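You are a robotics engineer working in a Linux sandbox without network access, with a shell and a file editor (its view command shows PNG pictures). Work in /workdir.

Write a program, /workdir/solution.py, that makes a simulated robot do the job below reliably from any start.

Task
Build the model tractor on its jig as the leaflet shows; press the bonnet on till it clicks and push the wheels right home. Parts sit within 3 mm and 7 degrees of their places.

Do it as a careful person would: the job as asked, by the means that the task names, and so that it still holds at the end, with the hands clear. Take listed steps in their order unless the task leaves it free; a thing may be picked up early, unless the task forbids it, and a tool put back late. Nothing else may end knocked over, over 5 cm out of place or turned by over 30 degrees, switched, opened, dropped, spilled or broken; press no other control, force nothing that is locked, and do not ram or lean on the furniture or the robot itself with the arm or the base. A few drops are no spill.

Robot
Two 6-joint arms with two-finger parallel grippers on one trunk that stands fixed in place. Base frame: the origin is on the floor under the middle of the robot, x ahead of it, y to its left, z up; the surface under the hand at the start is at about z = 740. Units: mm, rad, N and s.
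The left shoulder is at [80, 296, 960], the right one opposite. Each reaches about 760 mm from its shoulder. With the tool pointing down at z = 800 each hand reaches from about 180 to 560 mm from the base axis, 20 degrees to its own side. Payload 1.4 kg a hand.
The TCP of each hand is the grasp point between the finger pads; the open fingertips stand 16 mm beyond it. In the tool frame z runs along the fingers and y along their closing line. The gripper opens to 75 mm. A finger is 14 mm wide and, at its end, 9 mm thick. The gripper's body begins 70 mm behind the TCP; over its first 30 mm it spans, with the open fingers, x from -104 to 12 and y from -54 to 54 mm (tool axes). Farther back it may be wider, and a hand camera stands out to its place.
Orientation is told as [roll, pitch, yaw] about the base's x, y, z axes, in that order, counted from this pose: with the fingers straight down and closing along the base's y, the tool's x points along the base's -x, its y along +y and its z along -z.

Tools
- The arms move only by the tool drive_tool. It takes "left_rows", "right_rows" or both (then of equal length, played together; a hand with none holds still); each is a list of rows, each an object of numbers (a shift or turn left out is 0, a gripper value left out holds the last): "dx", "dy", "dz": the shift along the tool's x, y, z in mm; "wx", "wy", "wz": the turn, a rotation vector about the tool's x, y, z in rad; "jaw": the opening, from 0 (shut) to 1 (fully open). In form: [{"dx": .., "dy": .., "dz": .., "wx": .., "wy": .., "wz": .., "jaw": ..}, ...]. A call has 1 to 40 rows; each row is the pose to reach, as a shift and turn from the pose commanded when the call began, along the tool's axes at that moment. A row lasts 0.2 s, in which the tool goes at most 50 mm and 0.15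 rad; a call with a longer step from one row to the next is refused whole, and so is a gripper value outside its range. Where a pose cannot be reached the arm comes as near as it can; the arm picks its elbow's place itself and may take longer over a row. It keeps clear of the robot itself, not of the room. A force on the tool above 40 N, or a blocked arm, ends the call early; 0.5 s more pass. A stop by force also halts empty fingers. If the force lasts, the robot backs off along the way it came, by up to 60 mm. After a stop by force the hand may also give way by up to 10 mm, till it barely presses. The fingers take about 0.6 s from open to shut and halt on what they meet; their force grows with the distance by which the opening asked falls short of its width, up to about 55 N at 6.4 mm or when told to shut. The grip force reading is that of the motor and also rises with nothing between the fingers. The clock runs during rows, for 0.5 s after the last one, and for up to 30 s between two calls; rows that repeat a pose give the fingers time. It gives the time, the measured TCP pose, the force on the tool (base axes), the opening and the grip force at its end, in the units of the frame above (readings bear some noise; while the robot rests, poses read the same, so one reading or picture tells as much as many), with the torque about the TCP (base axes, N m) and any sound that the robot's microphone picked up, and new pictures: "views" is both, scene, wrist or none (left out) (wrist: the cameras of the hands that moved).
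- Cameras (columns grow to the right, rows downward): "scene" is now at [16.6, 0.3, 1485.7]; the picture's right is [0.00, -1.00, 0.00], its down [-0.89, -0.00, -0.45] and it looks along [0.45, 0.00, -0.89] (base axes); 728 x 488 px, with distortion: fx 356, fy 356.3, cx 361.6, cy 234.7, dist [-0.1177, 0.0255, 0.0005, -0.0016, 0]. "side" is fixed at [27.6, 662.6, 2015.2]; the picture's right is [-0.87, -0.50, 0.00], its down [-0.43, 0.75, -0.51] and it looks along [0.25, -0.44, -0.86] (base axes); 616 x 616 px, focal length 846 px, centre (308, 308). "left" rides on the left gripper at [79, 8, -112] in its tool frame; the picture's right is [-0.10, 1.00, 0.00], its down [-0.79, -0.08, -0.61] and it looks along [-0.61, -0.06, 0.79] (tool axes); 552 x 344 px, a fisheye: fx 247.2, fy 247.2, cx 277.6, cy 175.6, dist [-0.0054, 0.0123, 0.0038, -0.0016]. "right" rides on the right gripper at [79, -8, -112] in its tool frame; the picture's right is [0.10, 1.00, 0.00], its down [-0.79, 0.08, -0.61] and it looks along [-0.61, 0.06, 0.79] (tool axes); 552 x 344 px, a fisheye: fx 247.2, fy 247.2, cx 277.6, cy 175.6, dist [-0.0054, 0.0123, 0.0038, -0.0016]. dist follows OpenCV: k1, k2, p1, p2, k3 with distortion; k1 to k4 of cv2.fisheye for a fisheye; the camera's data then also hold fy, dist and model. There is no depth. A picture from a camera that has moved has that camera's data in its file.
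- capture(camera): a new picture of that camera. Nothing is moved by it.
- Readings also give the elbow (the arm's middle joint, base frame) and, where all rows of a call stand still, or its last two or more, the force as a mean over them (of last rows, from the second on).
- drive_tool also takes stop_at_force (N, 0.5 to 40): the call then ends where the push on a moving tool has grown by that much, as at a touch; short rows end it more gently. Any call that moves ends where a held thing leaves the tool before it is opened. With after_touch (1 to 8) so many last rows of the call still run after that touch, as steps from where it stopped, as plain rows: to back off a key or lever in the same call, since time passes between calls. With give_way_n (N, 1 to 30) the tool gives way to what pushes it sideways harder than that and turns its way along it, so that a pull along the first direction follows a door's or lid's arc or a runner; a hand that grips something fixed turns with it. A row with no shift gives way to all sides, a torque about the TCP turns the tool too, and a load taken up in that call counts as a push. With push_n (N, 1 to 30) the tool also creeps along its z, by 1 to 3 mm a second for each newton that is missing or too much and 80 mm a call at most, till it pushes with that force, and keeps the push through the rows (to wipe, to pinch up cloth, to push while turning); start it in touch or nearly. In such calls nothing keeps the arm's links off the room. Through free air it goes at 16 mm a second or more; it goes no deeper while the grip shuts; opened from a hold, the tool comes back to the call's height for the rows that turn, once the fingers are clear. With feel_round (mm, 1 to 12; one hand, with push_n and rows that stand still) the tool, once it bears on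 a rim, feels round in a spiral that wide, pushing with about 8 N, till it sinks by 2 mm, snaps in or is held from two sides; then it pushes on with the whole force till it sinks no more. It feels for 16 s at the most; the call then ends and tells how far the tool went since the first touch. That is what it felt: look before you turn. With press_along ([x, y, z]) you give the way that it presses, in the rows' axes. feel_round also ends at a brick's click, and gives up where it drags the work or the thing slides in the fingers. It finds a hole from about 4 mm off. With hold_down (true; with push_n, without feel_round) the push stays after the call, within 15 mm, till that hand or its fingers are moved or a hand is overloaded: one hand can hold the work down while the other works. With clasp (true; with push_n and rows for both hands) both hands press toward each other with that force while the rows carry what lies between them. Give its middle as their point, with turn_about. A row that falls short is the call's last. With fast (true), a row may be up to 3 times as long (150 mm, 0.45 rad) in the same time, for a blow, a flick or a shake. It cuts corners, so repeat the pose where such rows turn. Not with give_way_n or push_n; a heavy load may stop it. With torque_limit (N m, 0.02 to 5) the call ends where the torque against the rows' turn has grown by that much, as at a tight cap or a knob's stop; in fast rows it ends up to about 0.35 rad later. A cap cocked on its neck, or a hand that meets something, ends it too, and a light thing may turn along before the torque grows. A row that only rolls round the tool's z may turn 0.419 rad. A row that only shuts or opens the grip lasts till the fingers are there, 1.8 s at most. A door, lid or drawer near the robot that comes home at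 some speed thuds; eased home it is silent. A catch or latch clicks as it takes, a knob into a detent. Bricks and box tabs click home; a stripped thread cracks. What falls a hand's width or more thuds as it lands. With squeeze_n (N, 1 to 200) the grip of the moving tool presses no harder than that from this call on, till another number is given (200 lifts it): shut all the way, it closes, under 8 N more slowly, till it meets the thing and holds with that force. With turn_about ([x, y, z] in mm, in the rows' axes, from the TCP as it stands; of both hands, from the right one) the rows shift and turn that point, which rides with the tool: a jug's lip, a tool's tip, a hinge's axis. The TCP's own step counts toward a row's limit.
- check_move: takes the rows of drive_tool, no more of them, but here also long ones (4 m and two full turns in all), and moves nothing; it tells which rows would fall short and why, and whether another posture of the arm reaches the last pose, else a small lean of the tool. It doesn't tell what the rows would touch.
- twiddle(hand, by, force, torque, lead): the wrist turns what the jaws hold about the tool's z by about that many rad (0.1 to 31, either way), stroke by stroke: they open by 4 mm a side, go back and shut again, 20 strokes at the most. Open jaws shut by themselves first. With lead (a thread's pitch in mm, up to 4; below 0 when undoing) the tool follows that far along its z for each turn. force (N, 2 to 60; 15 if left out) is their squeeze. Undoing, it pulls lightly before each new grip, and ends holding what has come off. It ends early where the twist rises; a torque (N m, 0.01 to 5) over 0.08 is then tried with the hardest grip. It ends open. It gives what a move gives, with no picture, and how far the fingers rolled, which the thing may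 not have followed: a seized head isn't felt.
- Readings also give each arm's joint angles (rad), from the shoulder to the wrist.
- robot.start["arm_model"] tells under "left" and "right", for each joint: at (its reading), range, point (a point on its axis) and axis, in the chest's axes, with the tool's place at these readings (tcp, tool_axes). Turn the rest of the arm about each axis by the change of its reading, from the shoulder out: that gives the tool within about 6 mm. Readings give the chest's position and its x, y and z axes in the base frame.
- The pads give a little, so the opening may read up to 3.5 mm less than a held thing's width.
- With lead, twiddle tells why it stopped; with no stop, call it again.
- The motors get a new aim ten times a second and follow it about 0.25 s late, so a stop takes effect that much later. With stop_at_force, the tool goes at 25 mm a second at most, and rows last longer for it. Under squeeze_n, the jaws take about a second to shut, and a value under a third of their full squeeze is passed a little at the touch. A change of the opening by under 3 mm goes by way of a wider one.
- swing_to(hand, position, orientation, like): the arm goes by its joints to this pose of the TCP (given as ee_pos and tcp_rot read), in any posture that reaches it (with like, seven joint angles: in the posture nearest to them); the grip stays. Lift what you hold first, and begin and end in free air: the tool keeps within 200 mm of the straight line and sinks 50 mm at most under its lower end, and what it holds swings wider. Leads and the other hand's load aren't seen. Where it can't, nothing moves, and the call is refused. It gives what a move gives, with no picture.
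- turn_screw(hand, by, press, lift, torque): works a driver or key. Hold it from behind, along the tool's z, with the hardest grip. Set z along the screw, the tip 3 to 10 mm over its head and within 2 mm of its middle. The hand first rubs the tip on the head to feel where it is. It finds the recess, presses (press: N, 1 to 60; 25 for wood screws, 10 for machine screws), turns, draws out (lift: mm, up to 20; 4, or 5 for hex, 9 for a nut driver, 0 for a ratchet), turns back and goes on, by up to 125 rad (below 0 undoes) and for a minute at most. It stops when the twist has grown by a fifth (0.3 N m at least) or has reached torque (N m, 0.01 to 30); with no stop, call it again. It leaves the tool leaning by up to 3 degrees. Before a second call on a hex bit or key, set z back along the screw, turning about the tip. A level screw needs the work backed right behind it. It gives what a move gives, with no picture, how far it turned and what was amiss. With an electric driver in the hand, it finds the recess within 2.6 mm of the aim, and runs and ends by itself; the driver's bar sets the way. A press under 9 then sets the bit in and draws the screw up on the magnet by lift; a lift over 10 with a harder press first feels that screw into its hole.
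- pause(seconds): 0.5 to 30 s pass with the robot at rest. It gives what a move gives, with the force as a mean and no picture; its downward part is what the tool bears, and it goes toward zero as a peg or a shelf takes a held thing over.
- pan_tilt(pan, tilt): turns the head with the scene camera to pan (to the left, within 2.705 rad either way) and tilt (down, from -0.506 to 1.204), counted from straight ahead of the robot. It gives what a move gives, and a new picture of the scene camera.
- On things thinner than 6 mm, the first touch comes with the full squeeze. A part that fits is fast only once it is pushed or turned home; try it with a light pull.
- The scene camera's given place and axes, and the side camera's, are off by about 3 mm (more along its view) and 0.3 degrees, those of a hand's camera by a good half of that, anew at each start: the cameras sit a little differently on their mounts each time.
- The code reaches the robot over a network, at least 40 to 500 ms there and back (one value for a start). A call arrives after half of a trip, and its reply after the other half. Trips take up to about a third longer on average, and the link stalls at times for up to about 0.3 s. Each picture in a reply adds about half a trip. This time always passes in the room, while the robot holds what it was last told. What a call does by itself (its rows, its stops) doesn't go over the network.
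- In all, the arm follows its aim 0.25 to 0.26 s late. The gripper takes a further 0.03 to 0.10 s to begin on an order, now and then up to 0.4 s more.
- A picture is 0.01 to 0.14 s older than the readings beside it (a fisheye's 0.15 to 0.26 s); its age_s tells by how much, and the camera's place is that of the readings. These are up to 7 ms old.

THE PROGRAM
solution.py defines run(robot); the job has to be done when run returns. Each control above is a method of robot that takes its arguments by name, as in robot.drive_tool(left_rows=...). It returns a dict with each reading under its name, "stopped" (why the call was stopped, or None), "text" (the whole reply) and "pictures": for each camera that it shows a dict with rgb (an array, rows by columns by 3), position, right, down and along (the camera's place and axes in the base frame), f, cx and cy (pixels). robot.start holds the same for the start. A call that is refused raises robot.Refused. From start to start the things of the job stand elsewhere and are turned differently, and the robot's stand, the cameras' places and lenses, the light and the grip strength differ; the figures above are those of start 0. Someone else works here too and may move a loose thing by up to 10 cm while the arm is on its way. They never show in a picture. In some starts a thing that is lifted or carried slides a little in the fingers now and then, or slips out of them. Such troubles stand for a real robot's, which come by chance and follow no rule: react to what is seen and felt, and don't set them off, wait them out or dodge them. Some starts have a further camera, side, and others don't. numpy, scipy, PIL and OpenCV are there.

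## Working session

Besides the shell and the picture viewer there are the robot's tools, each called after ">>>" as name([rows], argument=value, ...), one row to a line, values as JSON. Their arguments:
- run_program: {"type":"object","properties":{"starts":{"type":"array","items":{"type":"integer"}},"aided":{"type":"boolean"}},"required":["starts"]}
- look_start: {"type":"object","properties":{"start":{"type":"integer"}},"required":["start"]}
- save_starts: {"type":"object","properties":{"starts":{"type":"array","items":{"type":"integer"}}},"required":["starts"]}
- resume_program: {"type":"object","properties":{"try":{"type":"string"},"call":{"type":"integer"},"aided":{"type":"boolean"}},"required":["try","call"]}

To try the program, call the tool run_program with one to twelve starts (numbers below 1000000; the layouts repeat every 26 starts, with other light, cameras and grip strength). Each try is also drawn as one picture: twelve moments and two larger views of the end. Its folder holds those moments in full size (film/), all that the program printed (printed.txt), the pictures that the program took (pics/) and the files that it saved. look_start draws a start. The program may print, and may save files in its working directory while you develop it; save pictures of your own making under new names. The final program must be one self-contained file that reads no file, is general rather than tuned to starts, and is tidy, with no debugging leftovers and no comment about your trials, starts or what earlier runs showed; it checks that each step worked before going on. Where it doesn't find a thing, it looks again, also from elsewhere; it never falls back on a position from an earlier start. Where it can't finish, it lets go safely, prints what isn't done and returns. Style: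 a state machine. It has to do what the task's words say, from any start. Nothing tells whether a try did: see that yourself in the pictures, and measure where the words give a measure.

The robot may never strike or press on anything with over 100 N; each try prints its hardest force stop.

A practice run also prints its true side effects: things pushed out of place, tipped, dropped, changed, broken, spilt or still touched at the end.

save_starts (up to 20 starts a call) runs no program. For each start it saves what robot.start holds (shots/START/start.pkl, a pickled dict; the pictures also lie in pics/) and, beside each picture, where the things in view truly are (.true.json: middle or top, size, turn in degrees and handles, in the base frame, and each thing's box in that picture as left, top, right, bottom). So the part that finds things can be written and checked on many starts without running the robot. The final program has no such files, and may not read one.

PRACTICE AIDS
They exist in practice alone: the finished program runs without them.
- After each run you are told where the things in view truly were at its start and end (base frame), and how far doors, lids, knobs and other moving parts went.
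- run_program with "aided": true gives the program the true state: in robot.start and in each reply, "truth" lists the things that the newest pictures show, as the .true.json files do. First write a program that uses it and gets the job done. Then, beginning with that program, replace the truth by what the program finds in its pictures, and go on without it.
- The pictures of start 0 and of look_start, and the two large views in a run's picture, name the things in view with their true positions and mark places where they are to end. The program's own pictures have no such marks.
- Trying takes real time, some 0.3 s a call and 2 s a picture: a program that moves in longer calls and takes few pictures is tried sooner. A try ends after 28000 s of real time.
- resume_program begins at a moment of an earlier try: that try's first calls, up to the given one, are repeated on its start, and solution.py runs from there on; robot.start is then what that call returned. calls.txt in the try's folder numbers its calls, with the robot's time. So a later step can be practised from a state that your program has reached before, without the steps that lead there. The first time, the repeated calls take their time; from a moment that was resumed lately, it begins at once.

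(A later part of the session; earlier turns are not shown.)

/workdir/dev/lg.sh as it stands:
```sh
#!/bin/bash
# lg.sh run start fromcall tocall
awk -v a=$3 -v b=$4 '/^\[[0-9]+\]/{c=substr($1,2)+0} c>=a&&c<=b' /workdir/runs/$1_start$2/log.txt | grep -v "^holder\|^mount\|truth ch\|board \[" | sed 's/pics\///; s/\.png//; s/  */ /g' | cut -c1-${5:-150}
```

```bash
cd /workdir; cat src/80_hands.py src/60_arm.py
```

```text
# ----------------------------------------------------------------------------------------------
# What the hands do with a part
# ----------------------------------------------------------------------------------------------
def held_leeway(arm, shift):
    """A held part can only slide and turn between the pads."""
    R = np.kron(np.eye(2), arm.tool[:3, :3])
    return R @ leeway((shift, 0.5, shift), (0.4, 1.5 * shift, 0.4)) @ R.T


class Hands:
    def __init__(self, cell):
        self.cell = cell

    def reach(self, arm, tool, way_out, length, within=2.0):
        """Brings the tool to a pose in free air."""
        stroke, aim = self.cell.stroke(arm, tool, way_out, length), tool
        for attempt in range(3):
            self.cell.strike(stroke, aim)
            miss = gap(arm.tool, tool)
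            note('  reach', miss[:3], np.degrees(miss[3:]))
            if attempt == 0 and size(miss[:3]) < 3 * within:
                arm.learn_lags(stroke.ways)
            if size(miss[:3]) < within:
                return
            aim = nudged(aim, miss * min(0.6 if attempt else 1, 3 * within / size(miss[:3])))
        self.cell.ease(arm)
        if size(miss[:3]) > 2 * within:
            raise Setback(f'the {arm.side} hand does not get to its place')

    def grasp(self, arm, thing, step, doubt):
        """Closes a hand on a part, after a last look at it; gives the part's pose in the tool's frame."""
        cell, grasp, width = self.cell, step.grasp, step.width
        arm.aim = thing.pose @ grasp @ step.lean
        cell.travel(arm, arm.links_for(backed(arm.aim))[0], step.opening)
        fit = fit_edges(thing.shape, thing.pose, [cell.look(arm)], cell.bodies(thing), doubt)
        note('  refit', show(fit.pose, thing.pose), '%.2f %.0f' % (fit.share, fit.length), cell.robot.file)
        if fit.share < FAIR_SHARE and fit.length > 12:
            thing.examined = False
            raise Setback(f'the {thing.kind} is not where it was')
        tool = fit.pose @ grasp @ step.lean
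        thing.place, thing.examined = fit.pose, False
        arm.retreat = SimpleNamespace(tool=backed(tool), opening=step.opening)
        self.reach(arm, tool, -tool[:3, 2], BACK_OFF)
        cell.set_jaws(arm, 0, squeeze_for(thing.kind, width))
        note('  width %.1f of %.1f' % (arm.opening, width), show(arm.tool, tool))
        if not width - 4.5 < arm.opening < width + 2:
            raise Setback(f'the {arm.side} hand has not got the {thing.kind} as meant')
        meant = inv(arm.tool) @ tool
        return nudged(meant, np.r_[0, -meant[1, 3], 0, np.cross(meant[:3, 1], EY)]) @ inv(grasp)

    def grip(self, thing, step):
        self.cell.park(self.cell.other(step.arm))
        thing.place = step.place
        thing.hold(step.arm, self.grasp(step.arm, thing, step, leeway(0.7, 1)), step.width)

    def take(self, thing, step):
        cell, arm = self.cell, step.arm
        self.grip(thing, step)
        arm.retreat.tool = shifted(arm.tool, EZ * LIFT)
        cell.slide(arm, arm.retreat.tool)
        self.check_grip(thing)

    def hand_over(self, thing, step):
        cell, giver, taker = self.cell, step.arm, self.cell.other(step.arm)
        cell.park(taker)
        giver.aim = step.tool
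        cell.travel(giver, giver.links_for(step.tool)[0])
        self.check_grip(thing)
        grip = self.grasp(taker, thing, step, leeway(2.5, 1))
        opening = open_for(thing.width)
        thing.hold(taker, grip, step.width)
        taker.retreat = None
        cell.set_jaws(giver, opening)
        cell.slide(giver, backed(giver.tool, 45))
        self.check_grip(thing)

    def put_down(self, thing, place):
        cell, arm = self.cell, thing.hand
        cell.park(cell.other(arm))
        arm.aim = place @ inv(thing.grip)
        cell.travel(arm, arm.links_for(shifted(arm.aim, EZ * LIFT))[0])
        self.check_grip(thing)
        tool = place @ inv(thing.grip)
        cell.press(arm, tool, thing.middle, -1.0 * EZ)
        note('  down', show(arm.tool, tool))
        self.let_go(thing)

    def nudge(self, thing, step):
        cell, arm = self.cell, step.arm
        cell.park(cell.other(arm))
        arm.aim = step.tool
        cell.travel(arm, arm.links_for(shifted(step.tool, DESCENT * EZ))[0], 0)
        cell.look(arm)
        arm.retreat = SimpleNamespace(tool=arm.tool, opening=0)
        self.reach(arm, step.tool, EZ, DESCENT, 3.0)
        thing.place, thing.examined, thing.overview = step.place, False, None
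        cell.slide(arm, shifted(step.tool, step.shift), 4)
        cell.slide(arm, shifted(step.tool, step.shift - 10 * unit(step.shift) + DESCENT * EZ))

    def let_go(self, thing):
        """Opens the fingers and draws them back, so wide and along such a line as leaves them the most room."""
        cell, arm = self.cell, thing.hand
        cell.ease(arm)
        thing.place, thing.hand = thing.pose, None
        spares, slants = np.array(list(product((3.5, SPARE_TO_LEAVE, 13, 19, 26), (0, -0.35, 0.35, -0.8, 0.8)))).T
        openings, steps = open_for(thing.width, spares), np.linspace(0, BACK_OFF, 8)
        tools = arm.tool @ pose(unit(np.outer(slants, EX) - EZ)[:, None] * steps[:, None])
        links, margin = arm.links_for(tools)
        room = cell.clearance(arm, links.reshape(-1, 6), cell.obstacles(arm), False, np.repeat(openings, len(steps)))
        room = np.minimum(room.reshape(margin.shape), arm.trunk_room(links[:, -1], openings)[:, None] + 3 + BACK_OFF - steps)
        best = np.argmin(np.exp(-room / 3).sum(1) + 0.1 * np.abs(slants) + 10 * (margin.min(1) < 0.02))
        note('  leaves', spares[best], slants[best], room[best])
        arm.retreat = SimpleNamespace(tool=tools[best, -1], opening=openings[best])
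        self.draw_back(arm)

    def draw_back(self, arm):
        retreat, arm.retreat = arm.retreat, None
        if not self.cell.held_by(arm):
            self.cell.set_jaws(arm, retreat.opening)
        self.cell.slide(arm, retreat.tool)

    def withdraw(self, arm):
        """After a setback: takes a hand back into free air, and notes the pose that let it down.
        A bonnet that has clicked is let go, or it would lift the tractor."""
        held = self.cell.held_by(arm)
        if held and arm.opening < held.width - 6:
            held.drop()
        elif held and held.kind == 'bonnet' and self.cell.latched:
            self.let_go(held)
        if arm.aim is not None:
            arm.letdowns.append(arm.aim)
            arm.aim = None
        if arm.retreat:
            self.draw_back(arm)

    def measure_grip(self, thing, views, wide):
        """Finds how a held part lies between the fingers; gives the share of its edges that were found."""
        arm, others = thing.hand, self.cell.bodies(thing)
        prior = held_leeway(arm, 0.5 if not wide else 1.3 if len(views) == 1 else 2.0)
        last = arm.tool @ nudged(thing.first_grip, gap(thing.first_grip, thing.grip) * (1, 0.6, 1, 0.6, 1, 0.6))
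        down = unit(np.cross(arm.tool[:3, 1], np.cross(-EZ + 0.05 * arm.tool[:3, 2], arm.tool[:3, 1])))
        guesses = [last]
        if wide:
            guesses += [*shifted(last, np.outer((3.5, 7), down)), arm.tool @ thing.first_grip]
        fits = [fit_edges(thing.shape, guess, views, others, prior) for guess in guesses]
        fit = max(fits, key=lambda fit: fit.share - size(gap(thing.pose, fit.pose)[:3]) / 150)
        if wide:
            note('  grip', show(fit.pose, thing.pose), np.array([f.share for f in fits]) * 100, '%.0f' % fit.length, self.cell.robot.file)
        if fit.share >= FAIR_SHARE:
            thing.grip = inv(arm.tool) @ fit.pose
        return fit.share if fit.length > 12 else FAIR_SHARE

    def finds_grip(self, thing):
        """Looks, with both hands, for a held part that may have turned and slid far between the pads."""
        cell, arm, others = self.cell, thing.hand, self.cell.bodies(thing)
        views, pts = [cell.look(arm)], apply(thing.pose, thing.shape.few_points)
        own = unit(thing.middle - views[0].eye)
        with suppress(Setback):
            views.append(cell.look(cell.go_to_see([cell.other(arm)], pts, others, lambda d: 2 * np.abs(d @ own), 150, 330)))
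        share = self.measure_grip(thing, views, True)
        if share > FAIR_SHARE + 0.15:
            return True
        pads = arm.tool @ pose(9 * EZ)
        guesses = [pads @ spin(EY, turn) @ spin(axis, roll) @ inv(pads) @ thing.pose for turn in range(-30, 31, 10)
                   for axis, roll in ((EX, 0), (EX, -12), (EX, 12), (EZ, -12), (EZ, 12)) if abs(turn) < 15 or not roll]
        fit = max((fit_edges(thing.shape, guess, views, others, leeway(3, 4)) for guess in guesses), key=lambda fit: fit.share)
        note('  finds', show(fit.pose, thing.pose), '%.2f %.0f %d' % (fit.share, fit.length, len(views)), self.cell.robot.file)
        if fit.share > max(share + 0.15, FAIR_SHARE + 0.08) and fit.length > 25:
            thing.hold(arm, inv(arm.tool) @ fit.pose, thing.width)
            return True
        return share > FAIR_SHARE

    def check_grip(self, thing):
        if self.measure_grip(thing, [self.cell.look(thing.hand)], True) < FAIR_SHARE:
            raise Setback(f'the {thing.kind} is not in the hand as it should be')
# ----------------------------------------------------------------------------------------------
# One arm. Its joints are soft and have friction and backlash, so a command has to lead the wanted
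# angle by a lag that depends on the way that the joint goes. "Links" are angles past the backlash.
# ----------------------------------------------------------------------------------------------
FULL_OPENING = 75.0
LEVERS = np.array([450, 450, 380, 230, 200, 110])


class Setback(Exception):
    """A step could not be done as planned."""


def effort(change):
    """About how far (mm) the hand sweeps in a change of the joint angles."""
    return size(change * LEVERS)


class Arm:
    FRICTION = np.array([9.0, 21.0, 16.0, 17.0, 15.0, 15.0]) * 1e-3
    SAG = np.array([0.0, -3.0, -5.0, 1.0, 0.0, 0.0]) * 1e-3
    STIFFNESS = np.array([80.0, 80.0, 80.0, 15.0, 6.0, 5.0]) * 1e3

    def __init__(self, start, side):
        self.side, self.sign = side, 1 if side == 'left' else -1
        self.chain = Chain(start, side)
        self.command = read_pose(start, side)
        self.mount = self.read_mount = inv(self.command) @ camera_pose(start['pictures'][side])
        self.lens = Lens(start['pictures'][side])
        self.home = self.chain.ik(spin(EZ, 16 * self.sign, (300, 370 * self.sign, 1110)) @ spin(EY, -30) @ pose(R=TOOL_DOWN))[0]
        self.calibration = Calibration(self.chain, self.mount, pose())
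        self.q = self.chain.ik(self.command)[0]
        self.slack, self.trail, self.letdowns, self.aim, self.retreat = np.zeros(6), [self.home], [], None, None
        self.lags = np.array([self.SAG, self.SAG + self.FRICTION, self.SAG - self.FRICTION])
        self.opening, self.stopped_at = start[side + '_gripper_width'], None

    @property
    def links(self):
        return self.q - self.calibration.backlash * self.slack

    @property
    def tool(self):
        return self.tool_at(self.links)

    def tool_at(self, links):
        return self.calibration.camera(links, 0)[0] @ inv(self.mount)

    def limbs(self, links, tools):
        """Balls that stand for the forearm and the wrist behind true tool poses."""
        read, axes, points = self.chain.frames(links)
        elbow, wrist, motor = points[..., 2, :], points[..., 3, :], points[..., 4, :] + 22 * axes[..., 4, :]
        return [(LIMB, tools @ inv(read) @ pose(p)) for p in [*np.linspace(elbow, wrist, 5), motor]]

    def bodies(self, links=None, opening=None, finger=FINGER_HULL, palm=PALM_HULL):
        links = self.links if links is None else links
        tools = self.tool_at(links)
        return self.limbs(links, tools) + hand_bodies(tools, self.opening if opening is None else opening, finger, palm)

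    def trunk_room(self, links, opening=None):
        """How much nearer the arm may come to the trunk, both as it reads and as it truly is."""
        read = self.chain.fk(links)
        pts = outline_points(self.limbs(links, read)[2:] + hand_bodies(read, self.opening if opening is None else opening))
        true = apply(inv(self.calibration.from_base) @ self.tool_at(links) @ inv(read), pts)
        return np.minimum(trunk_distance(pts) - 10, trunk_distance(true) - 2).min(-1)

    def links_for(self, tools, rounds=3):
        """Link angles for true tool poses in the board frame, and their margins (rad)."""
        links, margin = self.chain.ik(inv(self.calibration.from_base) @ tools)
        links, margin, tools = links.reshape(-1, 6), np.reshape(margin, -1), np.asarray(tools)
        near = np.nonzero(margin > -0.15)[0]
        for _ in range(rounds if len(near) else 0):
            error = self.chain.fk(links[near]) @ inv(self.tool_at(links[near]))
            links[near], margin[near] = self.chain.ik(error @ tools.reshape(-1, 4, 4)[near])
        return links.reshape(tools.shape[:-2] + (6,)), margin.reshape(tools.shape[:-2])

    def dislike(self, tools):
        """A price for tool poses like those at which a step has failed."""
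        return sum(2.5 * np.exp(-(distance / 40) ** 2 - (angle / 25) ** 2)
                   for distance, angle in (apart(tools, tool) for tool in self.letdowns))

    def read(self, reply, passed=()):
        """Takes in a reading; passed holds the link angles that the arm was led through."""
        q = self.chain.ik(read_pose(reply, self.side))[0]
        self.opening = reply[self.side + '_gripper_width']
        if len(passed):
            steps = np.diff([self.links, *passed], axis=0)
            for step in steps * (np.abs(steps) > 1e-3):
                self.slack = np.clip(self.slack + step / 0.006, -1, 1)
        self.q = q

    def lead(self, ways):
        """By how much the command has to lead joints that go up (1), down (-1) or stay (0)."""
        return self.lags[ways, np.arange(6)]

    def led(self, path):
        """Commands that lead the joints along a path of link angles."""
        ways = [np.zeros(6, int)]
        for step in np.diff([self.links, *path], axis=0):
            ways.append(np.where(np.abs(step) > 3e-4, np.sign(step), ways[-1]).astype(int))
        return path + self.lead(np.array(ways[1:]))

    def learn_lags(self, ways):
        lag = self.chain.ik(self.command)[0] - self.links
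        self.lags[ways, np.arange(6)] += 0.6 * np.clip(lag - self.lead(ways), -0.02, 0.02)

    def bearing(self, point, force):
        """What the commands need on top for the tool to press with a force (N) at a point."""
        _, axes, points = self.chain.frames(self.links)
        to_base = inv(self.calibration.from_base)
        return np.cross(axes, apply(to_base, point) - points) @ (to_base[:3, :3] @ force) / self.STIFFNESS


class Stroke:
    """A short straight move after a run-up of every joint. It ends alike each time, despite their friction."""

    RUN_UP = np.array([16.0, 25.0, 25.0, 30.0, 30.0, 30.0]) * 1e-3

    def __init__(self, arm, goal, way_out, length, room):
        """The run-up is shortened, or a joint that hardly moves gets it from the other side, where room asks for it."""
        line, margin = arm.links_for(shifted(goal, np.outer(np.linspace(length, 0, round(length / 5.3) + 1), way_out)))
        if margin.min() < 0.015:
            raise Setback(f'the {arm.side} hand is at the end of its reach')
        moves = line[-1] - line[0]
        options = np.array(list(product((1, 0.6, 0.3), *[(1, -1)[:1 + idle] for idle in np.abs(moves) * LEVERS < 2.5])))
        shares, flips = options[:, :1], options[:, 1:]
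        ways = np.where(flips * moves > 0, 1, -1)
        starts = line[-1] - ways * np.maximum(shares * self.RUN_UP, flips * np.abs(moves))
        rooms = room(np.vstack([starts, line[0]]), np.vstack([starts - ways * arm.FRICTION, line[0]]))
        best = np.argmin(np.maximum(min(rooms[-1], 8) - rooms[:-1], 0) ** 2 / 12 + 2 * (1 - shares[:, 0]) + 0.3 * (flips < 0).sum(1))
        line = np.where(flips[best] > 0, line, line[-1])
        self.arm, self.goal, self.ways, self.start = arm, goal, ways[best], line[0]
        self.path = np.vstack([line[0] + np.outer((1, 1, 0.6, 0.2), starts[best] - line[0]), line, line[-1], line[-1]])
        self.lags = arm.lead(np.outer([-1, -1] + [1] * (len(self.path) - 2), self.ways))

    def rows(self, aim):
        """Link angles and commands, first for the way back to the start, then for the stroke to end at the aim."""
        change = np.diff(self.arm.links_for(np.array([self.goal, aim]))[0], axis=0)
        links, start = self.arm.links, self.start + change[0]
        back = np.linspace(links, start, 2 + int(apart(*self.arm.chain.fk([links, start]))[0] / 6))[1:]
        return np.vstack([back, self.path + change]), np.vstack([self.arm.led(back), self.path + self.lags + change])


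def paced(arm, path, step):
    """Link angles for rows along a path, at most step mm (or a matching turn) each, slowing at the end."""
    path = np.array([arm.links, *path])
    path = np.vstack([np.linspace(a, b, 1 + int(np.abs(a - b).max() / 0.05), endpoint=False)
                      for a, b in zip(path, path[1:])] + [path[-1]])
    tools = arm.chain.fk(path)
    distance, angle = apart(tools[:-1], tools[1:])
    gone = np.r_[0, np.cumsum(np.maximum(distance, 6 * angle) / step + 1e-9)]
    share = np.linspace(0, 1, int(1.3 * gone[-1]) + 3)[1:]
    share = 0.4 * share + 0.6 * share ** 2 * (3 - 2 * share)
    return np.stack([np.interp(share * gone[-1], gone, column) for column in path.T], 1)


def as_rows(start, poses):
    steps = inv(start) @ np.array(poses)
    return [dict(zip(('dx', 'dy', 'dz', 'wx', 'wy', 'wz'), map(float, row)))
            for row in np.hstack([steps[:, :3, 3], turn_of(steps)])]


def within_row_limits(start, poses):
    out = []
    for T in poses:
        d = gap(start, T)
        count = int(max(size(d[:3]) / 46, size(d[3:]) / 0.14)) + 1
        out += [nudged(start, d * (i + 1) / count) for i in range(count)]
        start = T
    return out
```

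```bash
cd /workdir; bash dev/lg.sh 033 8 120 262 190
```

```text
[124] release engine
 leaves 26.0 0.0 [12. 12.6 12.6 12.9 15. 17.5 19. 20.2]
 seating engine [0.3 -0.5 1.2|-0.3 0.1 -0.7] 0.56 156 159_left
[130] tick_off engine
[130] choose bonnet
[135] examine bonnet
 identify bonnet bonnet q0.90 e0.70 (-14.8 205.9 0.1|-0.0 -0.2 -0.1)
 identify exhaust exhaust q-0.26 e0.20 (99.9 174.8 2.2|110.0 -12.6 -109.1)
 plan 0.0 take/left insert/left
[141] take bonnet
 refit (0.3 0.1 0.1|0.2 -0.1 0.3) 0.69 182 176_left
 reach [ 0.8 -0.4 0.1] [-0.1 -0.4 -0. ]
 >> 148 stops so far: 1, the hardest at 40 N | stopped in row 1 (left hand): the force on the tool passed its limit at 40 N (the readings are from after the stop); the commanded pose is now 
!! take: the left hand was stopped in row 1 (left hand): the force on the tool passed its limit at 40 N (the readings are from after the stop); the commanded pose is now the measured one
[148] recover bonnet
 >> 150 stops so far: 1, the hardest at 40 N
[152] choose bonnet
[155] examine bonnet
 identify bonnet bonnet q0.89 e0.70 (-15.7 205.8 0.1|-0.1 -0.1 0.1)
 identify exhaust exhaust q-0.03 e0.58 (55.6 159.3 0.1|-0.8 -0.8 0.6)
 plan 0.3 take/left insert/left
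[161] take bonnet
 refit (0.1 0.0 0.3|0.1 -0.3 -0.4) 0.77 160 197_left
 reach [-1. 0.3 -2.5] [ 0.3 0.1 -0.3]
 reach [ 0.1 -0.6 -2.3] [0.5 0. 0.1]
 reach [ 1.1 -0.6 -2.1] [-0. 0.1 -0. ]
 width 35.8 of 36.2 (-0.7 1.0 -3.1|0.1 0.0 -0.1)
 grip (0.3 1.0 0.1|0.7 -0.1 0.0) [64.4 65.2 63.4 64.4] 154 209_left
 plan 0.0 insert/left
[175] insert bonnet
 grip (-0.1 -0.2 -0.2|-0.3 0.0 0.3) [63.8 64.2 63. 63.7] 293 217_right
[182] enter bonnet
 hover [-0.7 -0.8 17.3|0.1 -0.2 -0.2] 0.65 bias [-0.7 -0.7 -1.7] [-0. -0.2 -0.2] base 0.66 (0.4 0.1 -0.1|-0.0 0.0 0.2) 2
 peck [0. 0. 0.] -1.1 [-1.1 -1.1 0. ] [-1.1 -1.1 12.9|-0.6 -0.1 -0.2] 0.65 0.67 225_right
 leaning 0.40 0.44 (-3.6 0.0 1.0|-0.0 4.1 -0.6)
 wiggle -5.3 [-0.7 0.5 0. ] 0.63 0.40 (0.2 -0.9 -0.2|-0.2 0.2 -0.5)
[194] push_home bonnet
 leaning 0.41 0.44 (-3.3 -0.1 1.2|-0.3 3.9 -0.7)
 pressed 14 [-0.1 0.9 5.2|1.6 -0.1 0.0] 0.62 [-3.3, 0.5, 21.5] base (0.1 -0.7 -0.3|-0.2 0.2 -0.5) 234_right
 leaning 0.37 0.43 (-3.3 -0.0 1.0|-0.1 4.3 -0.3)
 pressed 22 [0.2 3.2 5.3|0.4 -0.9 -0.5] 0.62 [-2.1, -1.4, 28.1] base (0.6 -0.6 -0.2|-0.2 0.2 -0.2) 238_right
 pressed 31 [18.0 -6.6 14.9|-0.1 -4.7 -0.0] 0.62 [-0.2, 0.0, 17.0] base (-0.0 -0.2 -0.1|-0.2 0.1 -0.1) 243_right
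!! push_home: the bonnet has missed its slot
[206] recover bonnet
 grip (-2.2 -0.4 0.7|-0.9 -0.7 0.0) [58.5 58.1 43.1 58.4] 276 249_right
 plan 2.5 insert/left
[217] insert bonnet
 grip (1.9 -0.1 0.5|0.2 0.4 0.1) [63.2 63.1 62.9 62.9] 331 261_right
[223] enter bonnet
 hover [23.1 -30.5 110.7|-20.3 -5.7 -0.8] 0.62 bias [ 21.3 -24.1 89.1] [-20.3 -5.8 -0.7] base 0.62 (0.6 0.3 0.2|0.0 0.1 0.1) 2
 peck [-0. 0. 0.] 5.5 [ 10.7 -36.2 -0.1] [10.7 -36.2 19.4|-1.9 -0.2 -0.9] 0.65 0.64 272_right
!! enter: the bonnet does not go in
[233] recover bonnet
 grip (-2.2 -0.1 -0.1|0.4 -0.7 -0.4) [62.9 63.3 63.2 62.7] 321 279_right
 plan 5.0 insert/left
 plan 3.7 put_down/left insert/left
[244] put_down bonnet
 grip (2.1 0.3 -0.1|-0.4 0.4 0.6) [62.6 61.7 60.1 61.3] 159 287_left
 down (82.0 -34.1 -17.9|6.1 24.5 2.7)
 leaves 26.0 0.0 [12.5 12.7 12.7 13. 15.2 18.9 22. 22. ]
 SHORT row 3: joint 6 at its end (1 is at the shoulder); short by 15.0 mm and 0.07 rad; another posture of the arm re
!! put_down: the left arm cannot go that way
[254] recover bonnet
[254] choose bonnet
 SHORT row 3: joint 6 at its end (1 is at the shoulder); short by 9.0 mm and 0.052 rad; another posture of the arm re
!! choose: the left arm cannot go that way
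[255] recover bonnet
[255] choose bonnet
 SHORT row 3: joint 6 at its end (1 is at the shoulder); short by 9.0 mm and 0.052 rad; another posture of the arm re
!! choose: the left arm cannot go that way
[256] recover bonnet
[256] choose bonnet
 SHORT row 3: joint 6 at its end (1 is at the shoulder); short by 9.0 mm and 0.052 rad; another posture of the arm re
!! choose: the left arm cannot go that way
[257] recover bonnet
[257] choose bonnet
 SHORT row 3: joint 6 at its end (1 is at the shoulder); short by 9.0 mm and 0.052 rad; another posture of the arm re
!! choose: the left arm cannot go that way
[258] recover bonnet
[258] choose bonnet
 SHORT row 3: joint 6 at its end (1 is at the shoulder); short by 9.0 mm and 0.052 rad; another posture of the arm re
!! choose: the left arm cannot go that way
[259] recover bonnet
[259] choose bonnet
 SHORT row 3: joint 6 at its end (1 is at the shoulder); short by 9.0 mm and 0.052 rad; another posture of the arm re
!! choose: the left arm cannot go that way
[260] recover bonnet
[260] choose bonnet
 SHORT row 3: joint 6 at its end (1 is at the shoulder); short by 9.0 mm and 0.052 rad; another posture of the arm re
!! choose: the left arm cannot go that way
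[261] give_up bonnet
!! SKIP bonnet
[261] choose exhaust
 SHORT row 3: joint 6 at its end (1 is at the shoulder); short by 9.0 mm and 0.052 rad; another posture of the arm re
!! choose: the left arm cannot go that way
[262] recover exhaust
[262] choose exhaust
 SHORT row 3: joint 6 at its end (1 is at the shoulder); short by 9.0 mm and 0.052 rad; another posture of the arm re
!! choose: the left arm cannot go that way
```

```bash
cd /workdir; cat src/65_cell.py
```

```text
# ----------------------------------------------------------------------------------------------
# The robot among the things: moves that keep clear of them, and looks at them
# ----------------------------------------------------------------------------------------------
CHASSIS_LEEWAY, ROLLED_LEEWAY = leeway((0.7, 0.7, 0.2), (0.15, 0.2, 0.4)), leeway((1.5, 0.7, 0.6), (0.3, 1.8, 0.5))


def rolled(degrees):
    """The chassis as it leans over an edge of its jig."""
    edge = pose((14 * np.sign(degrees), 0, 38))
    return edge @ spin(EY, degrees) @ inv(edge)


def between(A, B, step):
    """Poses on the straight way from A (left out) to B."""
    distance, angle = apart(A, B)
    count = int(max(distance, 3 * angle) / step) + 1
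    return nudged(A, np.outer(np.arange(1, count + 1) / count, gap(A, B)))


class Cell:
    def __init__(self, robot):
        self.robot, self.random = robot, np.random.default_rng(1)
        self.arms = [Arm(robot.start, side) for side in ('left', 'right')]
        self.balances = {camera: np.ones(3) for camera in ('left', 'right', 'scene')}
        self.chassis = Thing('chassis', pose())
        self.things = [self.chassis] + [Thing(kind) for kind in MAIN_PAINTS for slot in SLOTS if slot.kind == kind]
        self.views, self.head, self.sound_samples, self.latched = [], None, [], False
        self.set_board(pose((420, 0, 750)))

    def ask(self, control, **arguments):
        """Calls one of the robot's controls, and listens for the bonnet's catch."""
        reply = getattr(self.robot, control)(**arguments)
        for sound in re.findall(r'\b(?:snap|click|pop)', reply['text'].partition('heard')[2]):
            self.latched = sound != 'pop'
        return reply

    def set_board(self, board):
        self.board = board
        for arm in self.arms:
            arm.calibration.from_base = inv(board)

    def other(self, arm):
        return self.arms[arm is self.arms[0]]

    def thing(self, kind):
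        return next(thing for thing in self.things if thing.kind == kind)

    def loose(self):
        return [thing for thing in self.things[1:] if not thing.slot and not thing.hand]

    def missing(self):
        return [thing for thing in self.loose() if thing.place is None]

    def held_by(self, arm):
        return next((thing for thing in self.things if thing.hand is arm), None)

    def slot_pose(self, slot):
        """Where a part belongs, and the way that it comes out."""
        base = self.thing(slot.on).pose
        return base @ slot.place, base[:3, :3] @ slot.way_out

    def nearest_seat(self, slot, T):
        """Of the poses, all alike, in which a part sits in a slot: the one that is turned least from T."""
        seats = self.slot_pose(slot)[0] @ symmetries(slot.kind)
        return seats[apart(seats, T)[1].argmin()]

    def bodies(self, *left_out):
        return FIXTURES + [thing.body for thing in self.things if thing not in left_out and thing.pose is not None]

    def robot_bodies(self, *arms):
        return [body for arm in arms for body in arm.bodies(finger=FINGER, palm=PALM)]

    # -- room to move ---------------------------------------------------------------------------
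    def obstacles(self, arm, more=(), left_out=None):
        """What an arm has to keep clear of; more holds bodies of the other arm as it will be later."""
        other = [*self.other(arm).bodies(), *more]
        return Obstacles([*self.bodies(self.held_by(arm), left_out), *other]), Berth(other)

    def clearance(self, arm, links, obstacles, rough=False, opening=None):
        moving, held = arm.bodies(links, opening), self.held_by(arm)
        (things, other_arm), load = obstacles, [(held.shape, moving[-1][1] @ held.grip)] if held else []
        pts = corners(moving + load)
        return np.minimum.reduce([ground_distance(pts).min(-1), furniture_distance(pts).min(-1),
                                  things.distance(moving + load, rough=rough), other_arm.distance(moving)])

    def vias(self, arm, ends):
        """Postures above and behind the ends of a move, toward home, and some at random."""
        tools = arm.tool_at(ends)
        near, margin = arm.links_for(np.concatenate([shifted(tools, EZ * d) for d in (25, 60, 110)]
                                                    + [backed(tools, d) for d in (30, 80, 150)]
                                                    + [shifted(tools, (d / 6, 0, d)) for d in (60, 130)]), 1)
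        folded = [ends + share * (arm.home - ends) * (0, 1, 1, 1, 0, 0) for share in (0.15, 0.3, 0.6, 1.0)]
        drawn = ends[0] + self.random.random((30, 6)) * (ends[1] - ends[0])
        drawn += self.random.random((30, 1)) * (arm.home - drawn) + self.random.normal(0, 0.2, (30, 6))
        return np.clip(np.vstack([near[margin > 0.04], *folded, arm.home, *arm.trail, drawn]),
                       arm.chain.lo + 0.04, arm.chain.hi - 0.04)

    def route(self, arm, goal, opening=None, caution=1.0):
        """Link angles to pass on a clear way to the goal, or None. Away from its ends the way needs more room."""
        ends, obstacles = np.array([arm.links, goal]), self.obstacles(arm)
        room, trunk_room = self.clearance(arm, ends, obstacles, False, opening) * 0.8 - 1.5, arm.trunk_room(ends, opening) - 1

        def clear(links, rough):
            gone, ample = caution * effort(links[:, None] - ends), (FIELD_RANGE - 2) * caution ** 0.5
            good = self.clearance(arm, links, obstacles, rough, opening) >= np.minimum((room + gone / 6).min(1), ample)
            return good & (arm.trunk_room(links, opening) >= np.minimum((trunk_room + gone / 25).min(1), 14))

        @lru_cache(None)
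        def passable(a, b):
            links = np.linspace(nodes[a], nodes[b], 2 + int(lengths[a, b] / 14))
            return clear(links[1::2], True).all() and clear(links, False).all()

        vias = self.vias(arm, ends)
        nodes = np.vstack([ends, vias[clear(vias, True)]])
        lengths = effort(nodes[:, None] - nodes) + 20
        for _ in range(300):
            onward, path = shortest_path(lengths, indices=1, return_predecessors=True)[1], [0]
            if onward[0] < 0:
                break
            while path[-1] != 1:
                path.append(onward[path[-1]])
            blocked = next((edge for edge in zip(path, path[1:]) if not passable(*sorted(edge))), None)
            if blocked is None:
                return list(nodes[path[1:]])
            lengths[blocked] = lengths[blocked[::-1]] = np.inf
        return None

    # -- moves ----------------------------------------------------------------------------------
    def regain(self, arm):
        """A stop leaves the commanded pose unknown; a swing to where the hand is makes it known again."""
        with suppress(self.robot.Refused):
            if arm.stopped_at:
                place, turn, joints = (list(arm.stopped_at[arm.side + key]) for key in ('_ee_pos', '_tcp_rot', '_joint angles'))
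                arm.read(self.ask('swing_to', hand=arm.side, position=place, orientation=turn, like=joints))
                arm.command, arm.stopped_at = read_pose(arm.stopped_at, arm.side), None

    def drive(self, arm, commands, passed=(), opening=None, **limits):
        """Plays commanded poses; passed holds the link angles that they are to bring about."""
        self.regain(arm)
        commands = within_row_limits(arm.command, commands)
        while commands:
            now, commands = commands[:40], commands[40:]
            rows = as_rows(arm.command, now)
            if opening is not None:
                rows[0]['jaw'] = float(np.clip(opening / FULL_OPENING, 0, 1))
            order = {arm.side + '_rows': rows}
            if len(rows) > 2 and 'fall short' in self.ask('check_move', **order)['text']:
                note('  SHORT', self.robot.last['text'].split('(', 1)[1][:110])
                raise Setback(f'the {arm.side} arm cannot go that way')
            reply = self.ask('drive_tool', **order, **limits)
            arm.command = now[-1]
            for each in self.arms:
                each.read(reply, passed if each is arm and not commands and not reply['stopped'] else ())
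            if reply['stopped'] or 'out of reach' in reply['text']:
                for each in self.arms:
                    each.command, each.stopped_at = read_pose(reply, each.side), reply
                    if self.held_by(each) and re.search(f'{each.side} hand.*left the tool', reply['stopped'] or ''):
                        self.held_by(each).drop()
                raise Setback(f"the {arm.side} hand was {reply['stopped'] or 'short of its aim'}")
        return reply

    def follow(self, arm, path, step, rest=2, opening=None):
        path = paced(arm, path, step)
        commands = arm.chain.fk(arm.led(path))
        return self.drive(arm, [*commands] + [commands[-1]] * rest, path, opening)

    def travel(self, arm, goal, opening=None, way=None):
        for caution in (1, 1, 0.5, 0.25):
            way = way or self.route(arm, goal, opening, caution)
        if way is None:
            raise Setback(f'the {arm.side} hand has no clear way')
        arm.trail, arm.retreat = arm.trail[-10:] + [arm.links, *way[:-1]], None
        self.follow(arm, way, 32, opening=opening)

    def slide(self, arm, tool, step=7):
        """A straight move of the tool."""
        links, margin = arm.links_for(between(arm.tool, tool, 6))
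        if margin.min() < 0.01:
            raise Setback(f'the {arm.side} hand is at the end of its reach')
        return self.follow(arm, links, step)

    def stroke(self, arm, goal, way_out, length, deeper=0.0):
        """A stroke whose run-up has room, also when it is aimed deeper than the goal."""
        obstacles = self.obstacles(arm)
        onward = np.diff(arm.links_for(shifted(goal, np.outer((0, -deeper), way_out)))[0], axis=0)

        def room(links, commands):
            return np.minimum.reduce([self.clearance(arm, links, obstacles), arm.trunk_room(commands) + 8,
                                      self.clearance(arm, links + onward, obstacles)])

        return Stroke(arm, goal, way_out, length, room)

    def strike(self, stroke, aim):
        path, commands = stroke.rows(aim)
        return self.drive(stroke.arm, stroke.arm.chain.fk(commands), path)

    def press(self, arm, tool, point, force):
        """A straight move of the tool, at whose end it presses with a force."""
        path = paced(arm, arm.links_for(between(arm.tool, tool, 6))[0], 5)
        path = np.vstack([path, [path[-1]] * 5])
        share = np.clip(np.arange(len(path)) - len(path) + 7, 0, 4) / 4
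        return self.drive(arm, arm.chain.fk(arm.led(path) + np.outer(share, arm.bearing(point, force))), path)

    def wiggle(self, arm, tool, way_out):
        """Leans toward poses round one that lies beyond what the tool touches, so that a lead-in can draw a part in."""
        rounds = swung(way_out, np.arange(12) * np.pi / 3, unit(np.cross(way_out, EY))) * np.linspace(1.0, 2.2, 12)[:, None]
        links = arm.links_for(shifted(tool, np.vstack([rounds, (0, 0, 0)])))[0]
        commands = links + arm.lead(np.where(links > arm.links, 1, -1))
        return self.drive(arm, arm.chain.fk(np.repeat(commands, 2, 0)))

    def ease(self, arm):
        """Takes the load off the joints."""
        now, slack = arm.chain.ik(arm.command)[0], arm.links + arm.SAG
        return self.drive(arm, arm.chain.fk(np.linspace(now, slack, 3)[1:]))

    def set_jaws(self, arm, opening, squeeze=200):
        return self.drive(arm, [arm.command], opening=opening, squeeze_n=squeeze)

    def park(self, *arms):
        """Takes arms home, in an order that leaves each a way."""
        arms = [arm for arm in arms if effort(arm.links - arm.home) > 30]
        while arms:
            arm, way = next(((arm, way) for arm in arms for way in [self.route(arm, arm.home)] if way), (arms[0], None))
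            if way is None:
                self.slide(arm, shifted(arm.tool, 30 * EZ))
            self.travel(arm, arm.home, way=way)
            arms.remove(arm)

    # -- looks ----------------------------------------------------------------------------------
    def look(self, arm):
        picture = self.ask('capture', camera=arm.side)['pictures'][arm.side]
        calibration = arm.calibration
        arm.q = arm.chain.ik(camera_pose(picture) @ inv(arm.read_mount))[0]
        guess, spread = calibration.camera(arm.q, arm.slack)[0], calibration.spread(arm.q, arm.slack)
        located = locate_camera(picture['rgb'], Lens(picture), guess, spread)
        if located:
            calibration.learn(arm.q, arm.slack, *located)
        view = self.view(arm.side, picture, calibration.camera(arm.q, arm.slack)[0], 1.0 if located else 0.3)
        self.views = self.views[-39:] + [view]
        return view

    def view(self, camera, picture, cam, trust):
        self.balances[camera] = white_balance(picture['rgb'], self.balances[camera])
        return View(picture, cam, self.robot_bodies(*self.arms), self.balances[camera], trust)

    def follow_base(self, base, views):
        """Measures the chassis, or a part that carries another; what is fitted goes along with the chassis."""
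        guess, prior = (pose(), CHASSIS_LEEWAY) if base is self.chassis else (base.place, leeway(0.5, 0.4))
        fit = fit_edges(base.shape, guess, views, self.bodies(base), prior)
        if base is self.chassis and fit.share < 0.55 and fit.length > 12:
            leaning = max((fit_edges(base.shape, rolled(degrees), views, self.bodies(base), ROLLED_LEEWAY)
                           for degrees in (-15, -9, -4, 4, 9, 15)), key=lambda fit: fit.share)
            note('  leaning %.2f %.2f' % (fit.share, leaning.share), show(leaning.pose))
            fit = leaning if leaning.share > max(fit.share + 0.12, FAIR_SHARE) else fit
        self.place_base(base, fit.pose)
        return fit.share if fit.length > 12 else FAIR_SHARE

    def place_base(self, base, place):
        change = place @ inv(base.place)
        for thing in self.things:
            if thing is base or (thing.slot and base is self.chassis):
                thing.place = rigid(change @ thing.place)

    def tool_turns(self, arm, target, count):
        """Turns of the tool, at random, such as the arm may take near a point."""
        draw, toward = self.random.uniform, apply(self.board, target) - arm.chain.points[0]
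        R = (spin(EZ, np.degrees(np.arctan2(toward[1], toward[0])) + draw(-20, 20, count))
             @ spin(EY, draw(-65, 10, count)) @ spin(EX, draw(-50, 50, count)) @ spin(EZ, draw(-115, 115, count)))
        return pose(R=(inv(self.board) @ R)[:, :3, :3] @ TOOL_DOWN)

    def viewpoints(self, arm, target, near, far, count=2500):
        """Link angles and camera poses, at random, that show a point above the fingers."""
        draw, cams = self.random.uniform, self.tool_turns(arm, target, count) @ arm.mount
        rays = arm.lens.rays(np.stack([draw(100, 455, count), draw(50, 120, count)], 1))
        cams[:, :3, 3] = target - (cams[:, :3, :3] @ rays[..., None])[..., 0] * draw(near, far, (count, 1))
        tools = cams @ inv(arm.mount)
        lowest = 35 if len(arm.calibration.samples) > 1 else 140
        good = (arm.chain.ik(self.board @ tools)[1] > 0.15) & (tools[:, 2, 3] > lowest) & (cams[:, 2, 3] > 70)
        if not good.any():
            return np.zeros((0, 6)), cams[good]
        links, margin = arm.links_for(tools[good], 1)
        return links[margin > 0.1], cams[good][margin > 0.1]

    def go_to_see(self, arms, pts, hidden_by, price, near=150, far=270, keep_off=()):
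        """Takes one of the arms to where some points show best; price rates the directions of view."""
        target, choices = pts.mean(0), []
        for arm in arms:
            links, cams = self.viewpoints(arm, target, near, far)
            sight = target - cams[:, :3, 3]
            marks = in_frame(arm.lens, apply(inv(cams), MAT_MARKS), 10)
            mat = (marks[1] & (marks[0][..., 1] < 170) & (size(MAT_MARKS - cams[:, None, :3, 3]) < 380)).sum(1)
            costs = (price(unit(sight)) + size(sight) / 100 + effort(links - arm.links) / 1200
                     + np.maximum(12 - mat, 0) / 4)
            best, obstacles = np.argsort(costs), self.obstacles(arm, keep_off)
            for rough, kept in ((True, 40), (False, 25)):
                best = best[self.clearance(arm, links[best], obstacles, rough) > 18][:kept] if len(best) else best
            best = best[arm.trunk_room(links[best]) > 15] if len(best) else best
            bodies = hidden_by + self.robot_bodies(self.other(arm))
            for i in best:
                d = pts - cams[i, :3, 3]
                own = hand_bodies(cams[i] @ inv(arm.mount), arm.opening, FINGER, PALM)
                shown = in_frame(arm.lens, apply(inv(cams[i]), pts), 12)[1]
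                shown &= reach_along(bodies + own, cams[i, :3, 3], unit(d)) > size(d) - 1
                choices.append((costs[i] + 4 * (1 - shown.mean()), arm, links[i]))
        for _, arm, links in sorted(choices, key=lambda choice: choice[0])[:8]:
            way = self.route(arm, links)
            if way:
                self.travel(arm, links, way=way)
                return arm
        raise Setback('no hand can look there')

    def look_from_head(self):
        picture = self.ask('capture', camera='scene')['pictures']['scene']
        board = find_board(picture, self.board[2, 3])
        guess = inv(self.board if board is None else board) @ camera_pose(picture)
        located = locate_head(picture, guess)
        if located is not None:
            self.follow_board(located)
        return self.view('scene', picture, guess if located is None else located, 0.3)

    def follow_board(self, head):
        """Notices from the head's pose in the board frame whether the board has slid, and allows for it."""
        if self.head is None:
            self.head = head
        slide = gap(pose(), head @ inv(self.head)) * (1, 1, 0, 0, 0, 1)
        note('  board', slide[:2], '%.2f' % np.degrees(slide[5]))
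        if size(slide[:2]) + 150 * abs(slide[5]) > 1.5:
            self.head, slide = head, nudged(pose(), slide)
            self.set_board(self.board @ inv(slide))
            for arm, samples in zip(self.arms, self.sound_samples):
                if samples:
                    arm.calibration.refit([(q, slack, slide @ cam, weight) for q, slack, cam, weight in samples])
        self.sound_samples = [arm.calibration.samples for arm in self.arms]
```

```bash
cd /workdir; ls runs/033_start8 | head -5; sed -n '142,150p;194,256p' runs/033_start8/calls.txt | cut -c1-220; cat dev/hooks.py
```

```text
calls.txt
film
film.png
log.txt
pics
142 268.4 s check_move
143 277.3 s drive_tool
144 278.7 s drive_tool
145 279.1 s capture
146 279.8 s check_move
147 283.9 s drive_tool
148 285.0 s drive_tool
149 286.1 s swing_to
150 287.4 s drive_tool
194 379.2 s capture
195 380.3 s check_move
196 383.2 s drive_tool
197 383.6 s capture
198 384.3 s capture
199 385.3 s check_move
200 388.4 s drive_tool
201 388.8 s capture
202 389.5 s capture
203 390.5 s check_move
204 394.9 s drive_tool
205 395.3 s capture
206 395.9 s capture
207 396.7 s check_move
208 400.4 s drive_tool
209 400.8 s capture
210 401.8 s check_move
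211 407.0 s drive_tool
212 407.4 s capture
213 408.2 s check_move
214 415.3 s drive_tool
215 415.8 s check_move
216 421.4 s drive_tool
217 421.8 s capture
218 422.7 s check_move
219 429.0 s drive_tool
220 432.2 s check_move
221 440.1 s drive_tool
222 440.5 s capture
223 441.1 s capture
224 442.1 s check_move
225 448.7 s drive_tool
226 449.1 s capture
227 449.8 s capture
228 450.5 s check_move
229 459.5 s drive_tool
230 459.9 s check_move
231 461.4 s drive_tool
232 461.8 s capture
233 462.5 s capture
234 463.2 s check_move
235 469.8 s drive_tool
236 470.2 s capture
237 471.3 s check_move
238 480.2 s drive_tool
239 480.6 s capture
240 481.4 s check_move
241 489.0 s drive_tool
242 489.4 s check_move
243 494.7 s drive_tool
244 495.3 s capture
245 496.9 s check_move
246 503.2 s drive_tool
247 503.6 s capture
248 504.3 s check_move
249 513.2 s drive_tool
250 514.3 s drive_tool
251 514.8 s check_move
252 516.6 s drive_tool
253 518.0 s drive_tool
254 518.4 s check_move
255 518.8 s check_move
256 519.3 s check_move
# ---- development hooks (never in the final file) ----
import pickle, glob, os, time, json
np.set_printoptions(precision=1, suppress=True, linewidth=170)
NAMES={'engine block':'engine','radiator':'radiator','exhaust stack':'exhaust','steering wheel':'steering wheel','tractor seat':'seat','mudguard':'mudguard','big rear wheel':'rear wheel','small front wheel':'front wheel','bonnet':'bonnet','tractor chassis':'chassis'}
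CENTRE={'bonnet':(0,0,16),'seat':(0,-0.8,19),'mudguard':(7,0,20.2),'engine':(0,0,15),'radiator':(0,0,20),'steering wheel':(0,0,6),'exhaust':(0,0,26),'front wheel':(0,0,0),'rear wheel':(0,0,0),'chassis':(0,0,66)}
def from_truth(t,B):
    kind=NAMES[t['name']]; R=spin(EZ,t['yaw']+90)
    if t.get('tilt',0)>45:
        if kind in('mudguard','engine'): R=R@spin(EY,-90 if abs(t['tilt']-90)<20 or kind=='engine' else 60)
        if kind=='radiator': R=R@spin(EX,90)
        if kind=='seat': R=R@spin(EX,69)
    return kind,pose(np.array(t['centre'])-B[:3,3])@R@pose(-np.array(CENTRE[kind],float))
_files={}
class Spy:
    def __init__(self,robot,count=0): self.__dict__.update(robot=robot,count=count,start=robot.start,Refused=robot.Refused,last=robot.start,truth=robot.start.get('truth'),file=None,skips=0)
    def __getattr__(self,name):
        f=getattr(self.robot,name)
        def call(**k):
            self.count+=1; r=f(**k); self.last=r
            if r.get('truth'): self.truth=r['truth']
            if name!='drive_tool' and 'heard' in r['text']: note('   >>',self.count,name,first(r['text'])[:100])
            if name=='drive_tool':
                t=first(r['text']).strip(' |')
                if t and (t!=self.__dict__.get('said') or 'heard' in t): note('   >>',self.count,t[:300])
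                self.said=t
            for cam,p in (r.get('pictures') or {}).items():
                fs=sorted(glob.glob(f'pics/*_{cam}.png'),key=lambda f:int(f[5:].split('_')[0]))
                if fs: _files[id(p['rgb'])]=(p['rgb'],os.path.abspath(fs[-1])); self.file=fs[-1]
            for key in list(_files)[:-80]: del _files[key]
            return r
        return call
def _shapes():
    d={k:v for k,v in globals().items() if isinstance(v,Shape)}; d.update({'S'+k:v for k,v in SHAPES.items()}); d.update({'F%d'%i:f[0] for i,f in enumerate(FIXTURES)}); d.update({'slot%d'%i:s for i,s in enumerate(SLOTS)}); return d
def snap(name,obj,spy):
    ids={id(v):k for k,v in _shapes().items()}
    class P(pickle.Pickler):
        def persistent_id(self,o):
            if o is spy: return ('robot',)
            if isinstance(o,type) and globals().get(o.__name__) is o and o.__module__==Shape.__module__: return ('class',o.__name__)
            if id(o) in ids: return ('shape',ids[id(o)])
            if isinstance(o,np.ndarray) and id(o) in _files: return ('rgb',_files[id(o)][1])
    with open(f'snap_{spy.count:04d}_{name}.pkl'.replace(' ',''),'wb') as f: P(f).dump(obj)
def unsnap(path,spy=None):
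    sh=_shapes()
    class U(pickle.Unpickler):
        def persistent_load(self,k):
            if k[0]=='robot': return spy
            if k[0]=='class': return globals()[k[1]]
            if k[0]=='shape': return sh[k[1]]
            if not os.path.exists(k[1]): return np.zeros((488,728,3) if 'scene' in k[1] else (344,552,3),np.uint8)
            rgb=cv2.imread(k[1])[:,:,::-1].copy(); _files[id(rgb)]=(rgb,k[1]); return rgb
    path=sorted(glob.glob(path))[-1]
    if spy: spy.count=int(os.path.basename(path).split('_')[1])
    o=U(open(path,'rb')).load()
    if spy:
        job=o[0]
        for a in job.cell.arms:
            if a.side+'_ee_pos' in spy.start: assert apart(a.chain.fk(a.q),read_pose(spy.start,a.side))[0]<4,'snapshot does not match the call'
    return o
def show(T,ref=None):
    d=gap(np.eye(4),T if ref is None else inv(ref)@T); return '(%.1f %.1f %.1f|%.1f %.1f %.1f)'%(*d[:3],*np.degrees(d[3:]))
def first(text): return ' | '.join(l for l in text.split('\n') if not l.startswith(('left_','right_','t:','chest','head')) and 'joints allow' not in l)
_print=print
def note(*a):
    with open('log.txt','a') if 'runs/' in os.getcwd() else open('/dev/stdout','a') as f: _print(*a,file=f)
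def print(*a,**k):
    if not str(a[0]).startswith(tuple(k+':' for k in vars(Job))) or 'runs/' not in os.getcwd(): _print(*a,**k)
    if 'runs/' in os.getcwd(): note('!!',*a)
def drive_job(job,state,spy,stop=()):
    while state and state not in stop:
        t0=time.process_time(); w0=time.time(); snap(state,(job,state),spy); c0=spy.count
        name=job.todo[0].name if job.todo else ''
        if state not in('plan',): note(f'[{c0}] {state} {name}')
        new=job.advance(state)
        if state=='give_up' and spy.truth and len(job.todo)>1 and spy.skips<1: spy.skips+=1; print('SKIP',job.todo.pop(0).name); job.setbacks=0; job.part=None; new='choose'
        if state=='tick_off' and spy.truth: tell_fit(job,name)
        if state in('set_up',) or time.process_time()-t0>20: note(f'    ({state}: cpu {time.process_time()-t0:.0f} real {time.time()-w0:.0f})')
        state=new
    snap('end',(job,state),spy)
def start_number(): return int(os.getcwd().split('start')[-1])
def slots_named(*names): return [next(s for s in SLOTS if s.name==n) for n in names]
def tell_truth(job,kind=None):
    job.cell.robot.capture(camera='scene')
    for t in job.cell.robot.truth or []:
        k=NAMES.get(t['name'])
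        if k and (kind is None or k in kind): note('   truth',k,np.array(t['centre'])-job.cell.board[:3,3],t['yaw'],t.get('tilt'))
def tell_fit(job,name):
    T={}
    for t in job.cell.robot.truth: T.setdefault(NAMES.get(t['name']),[]).append(t)
    if 'chassis' in T: c=T['chassis'][0]; note('   truth chassis',c['centre'],c['yaw'],c.get('tilt'))
def off(T,ref):
    d=gap(ref,T); return '[%.1f %.1f %.1f|%.1f %.1f %.1f]'%(*d[:3],*np.degrees(d[3:]))
```

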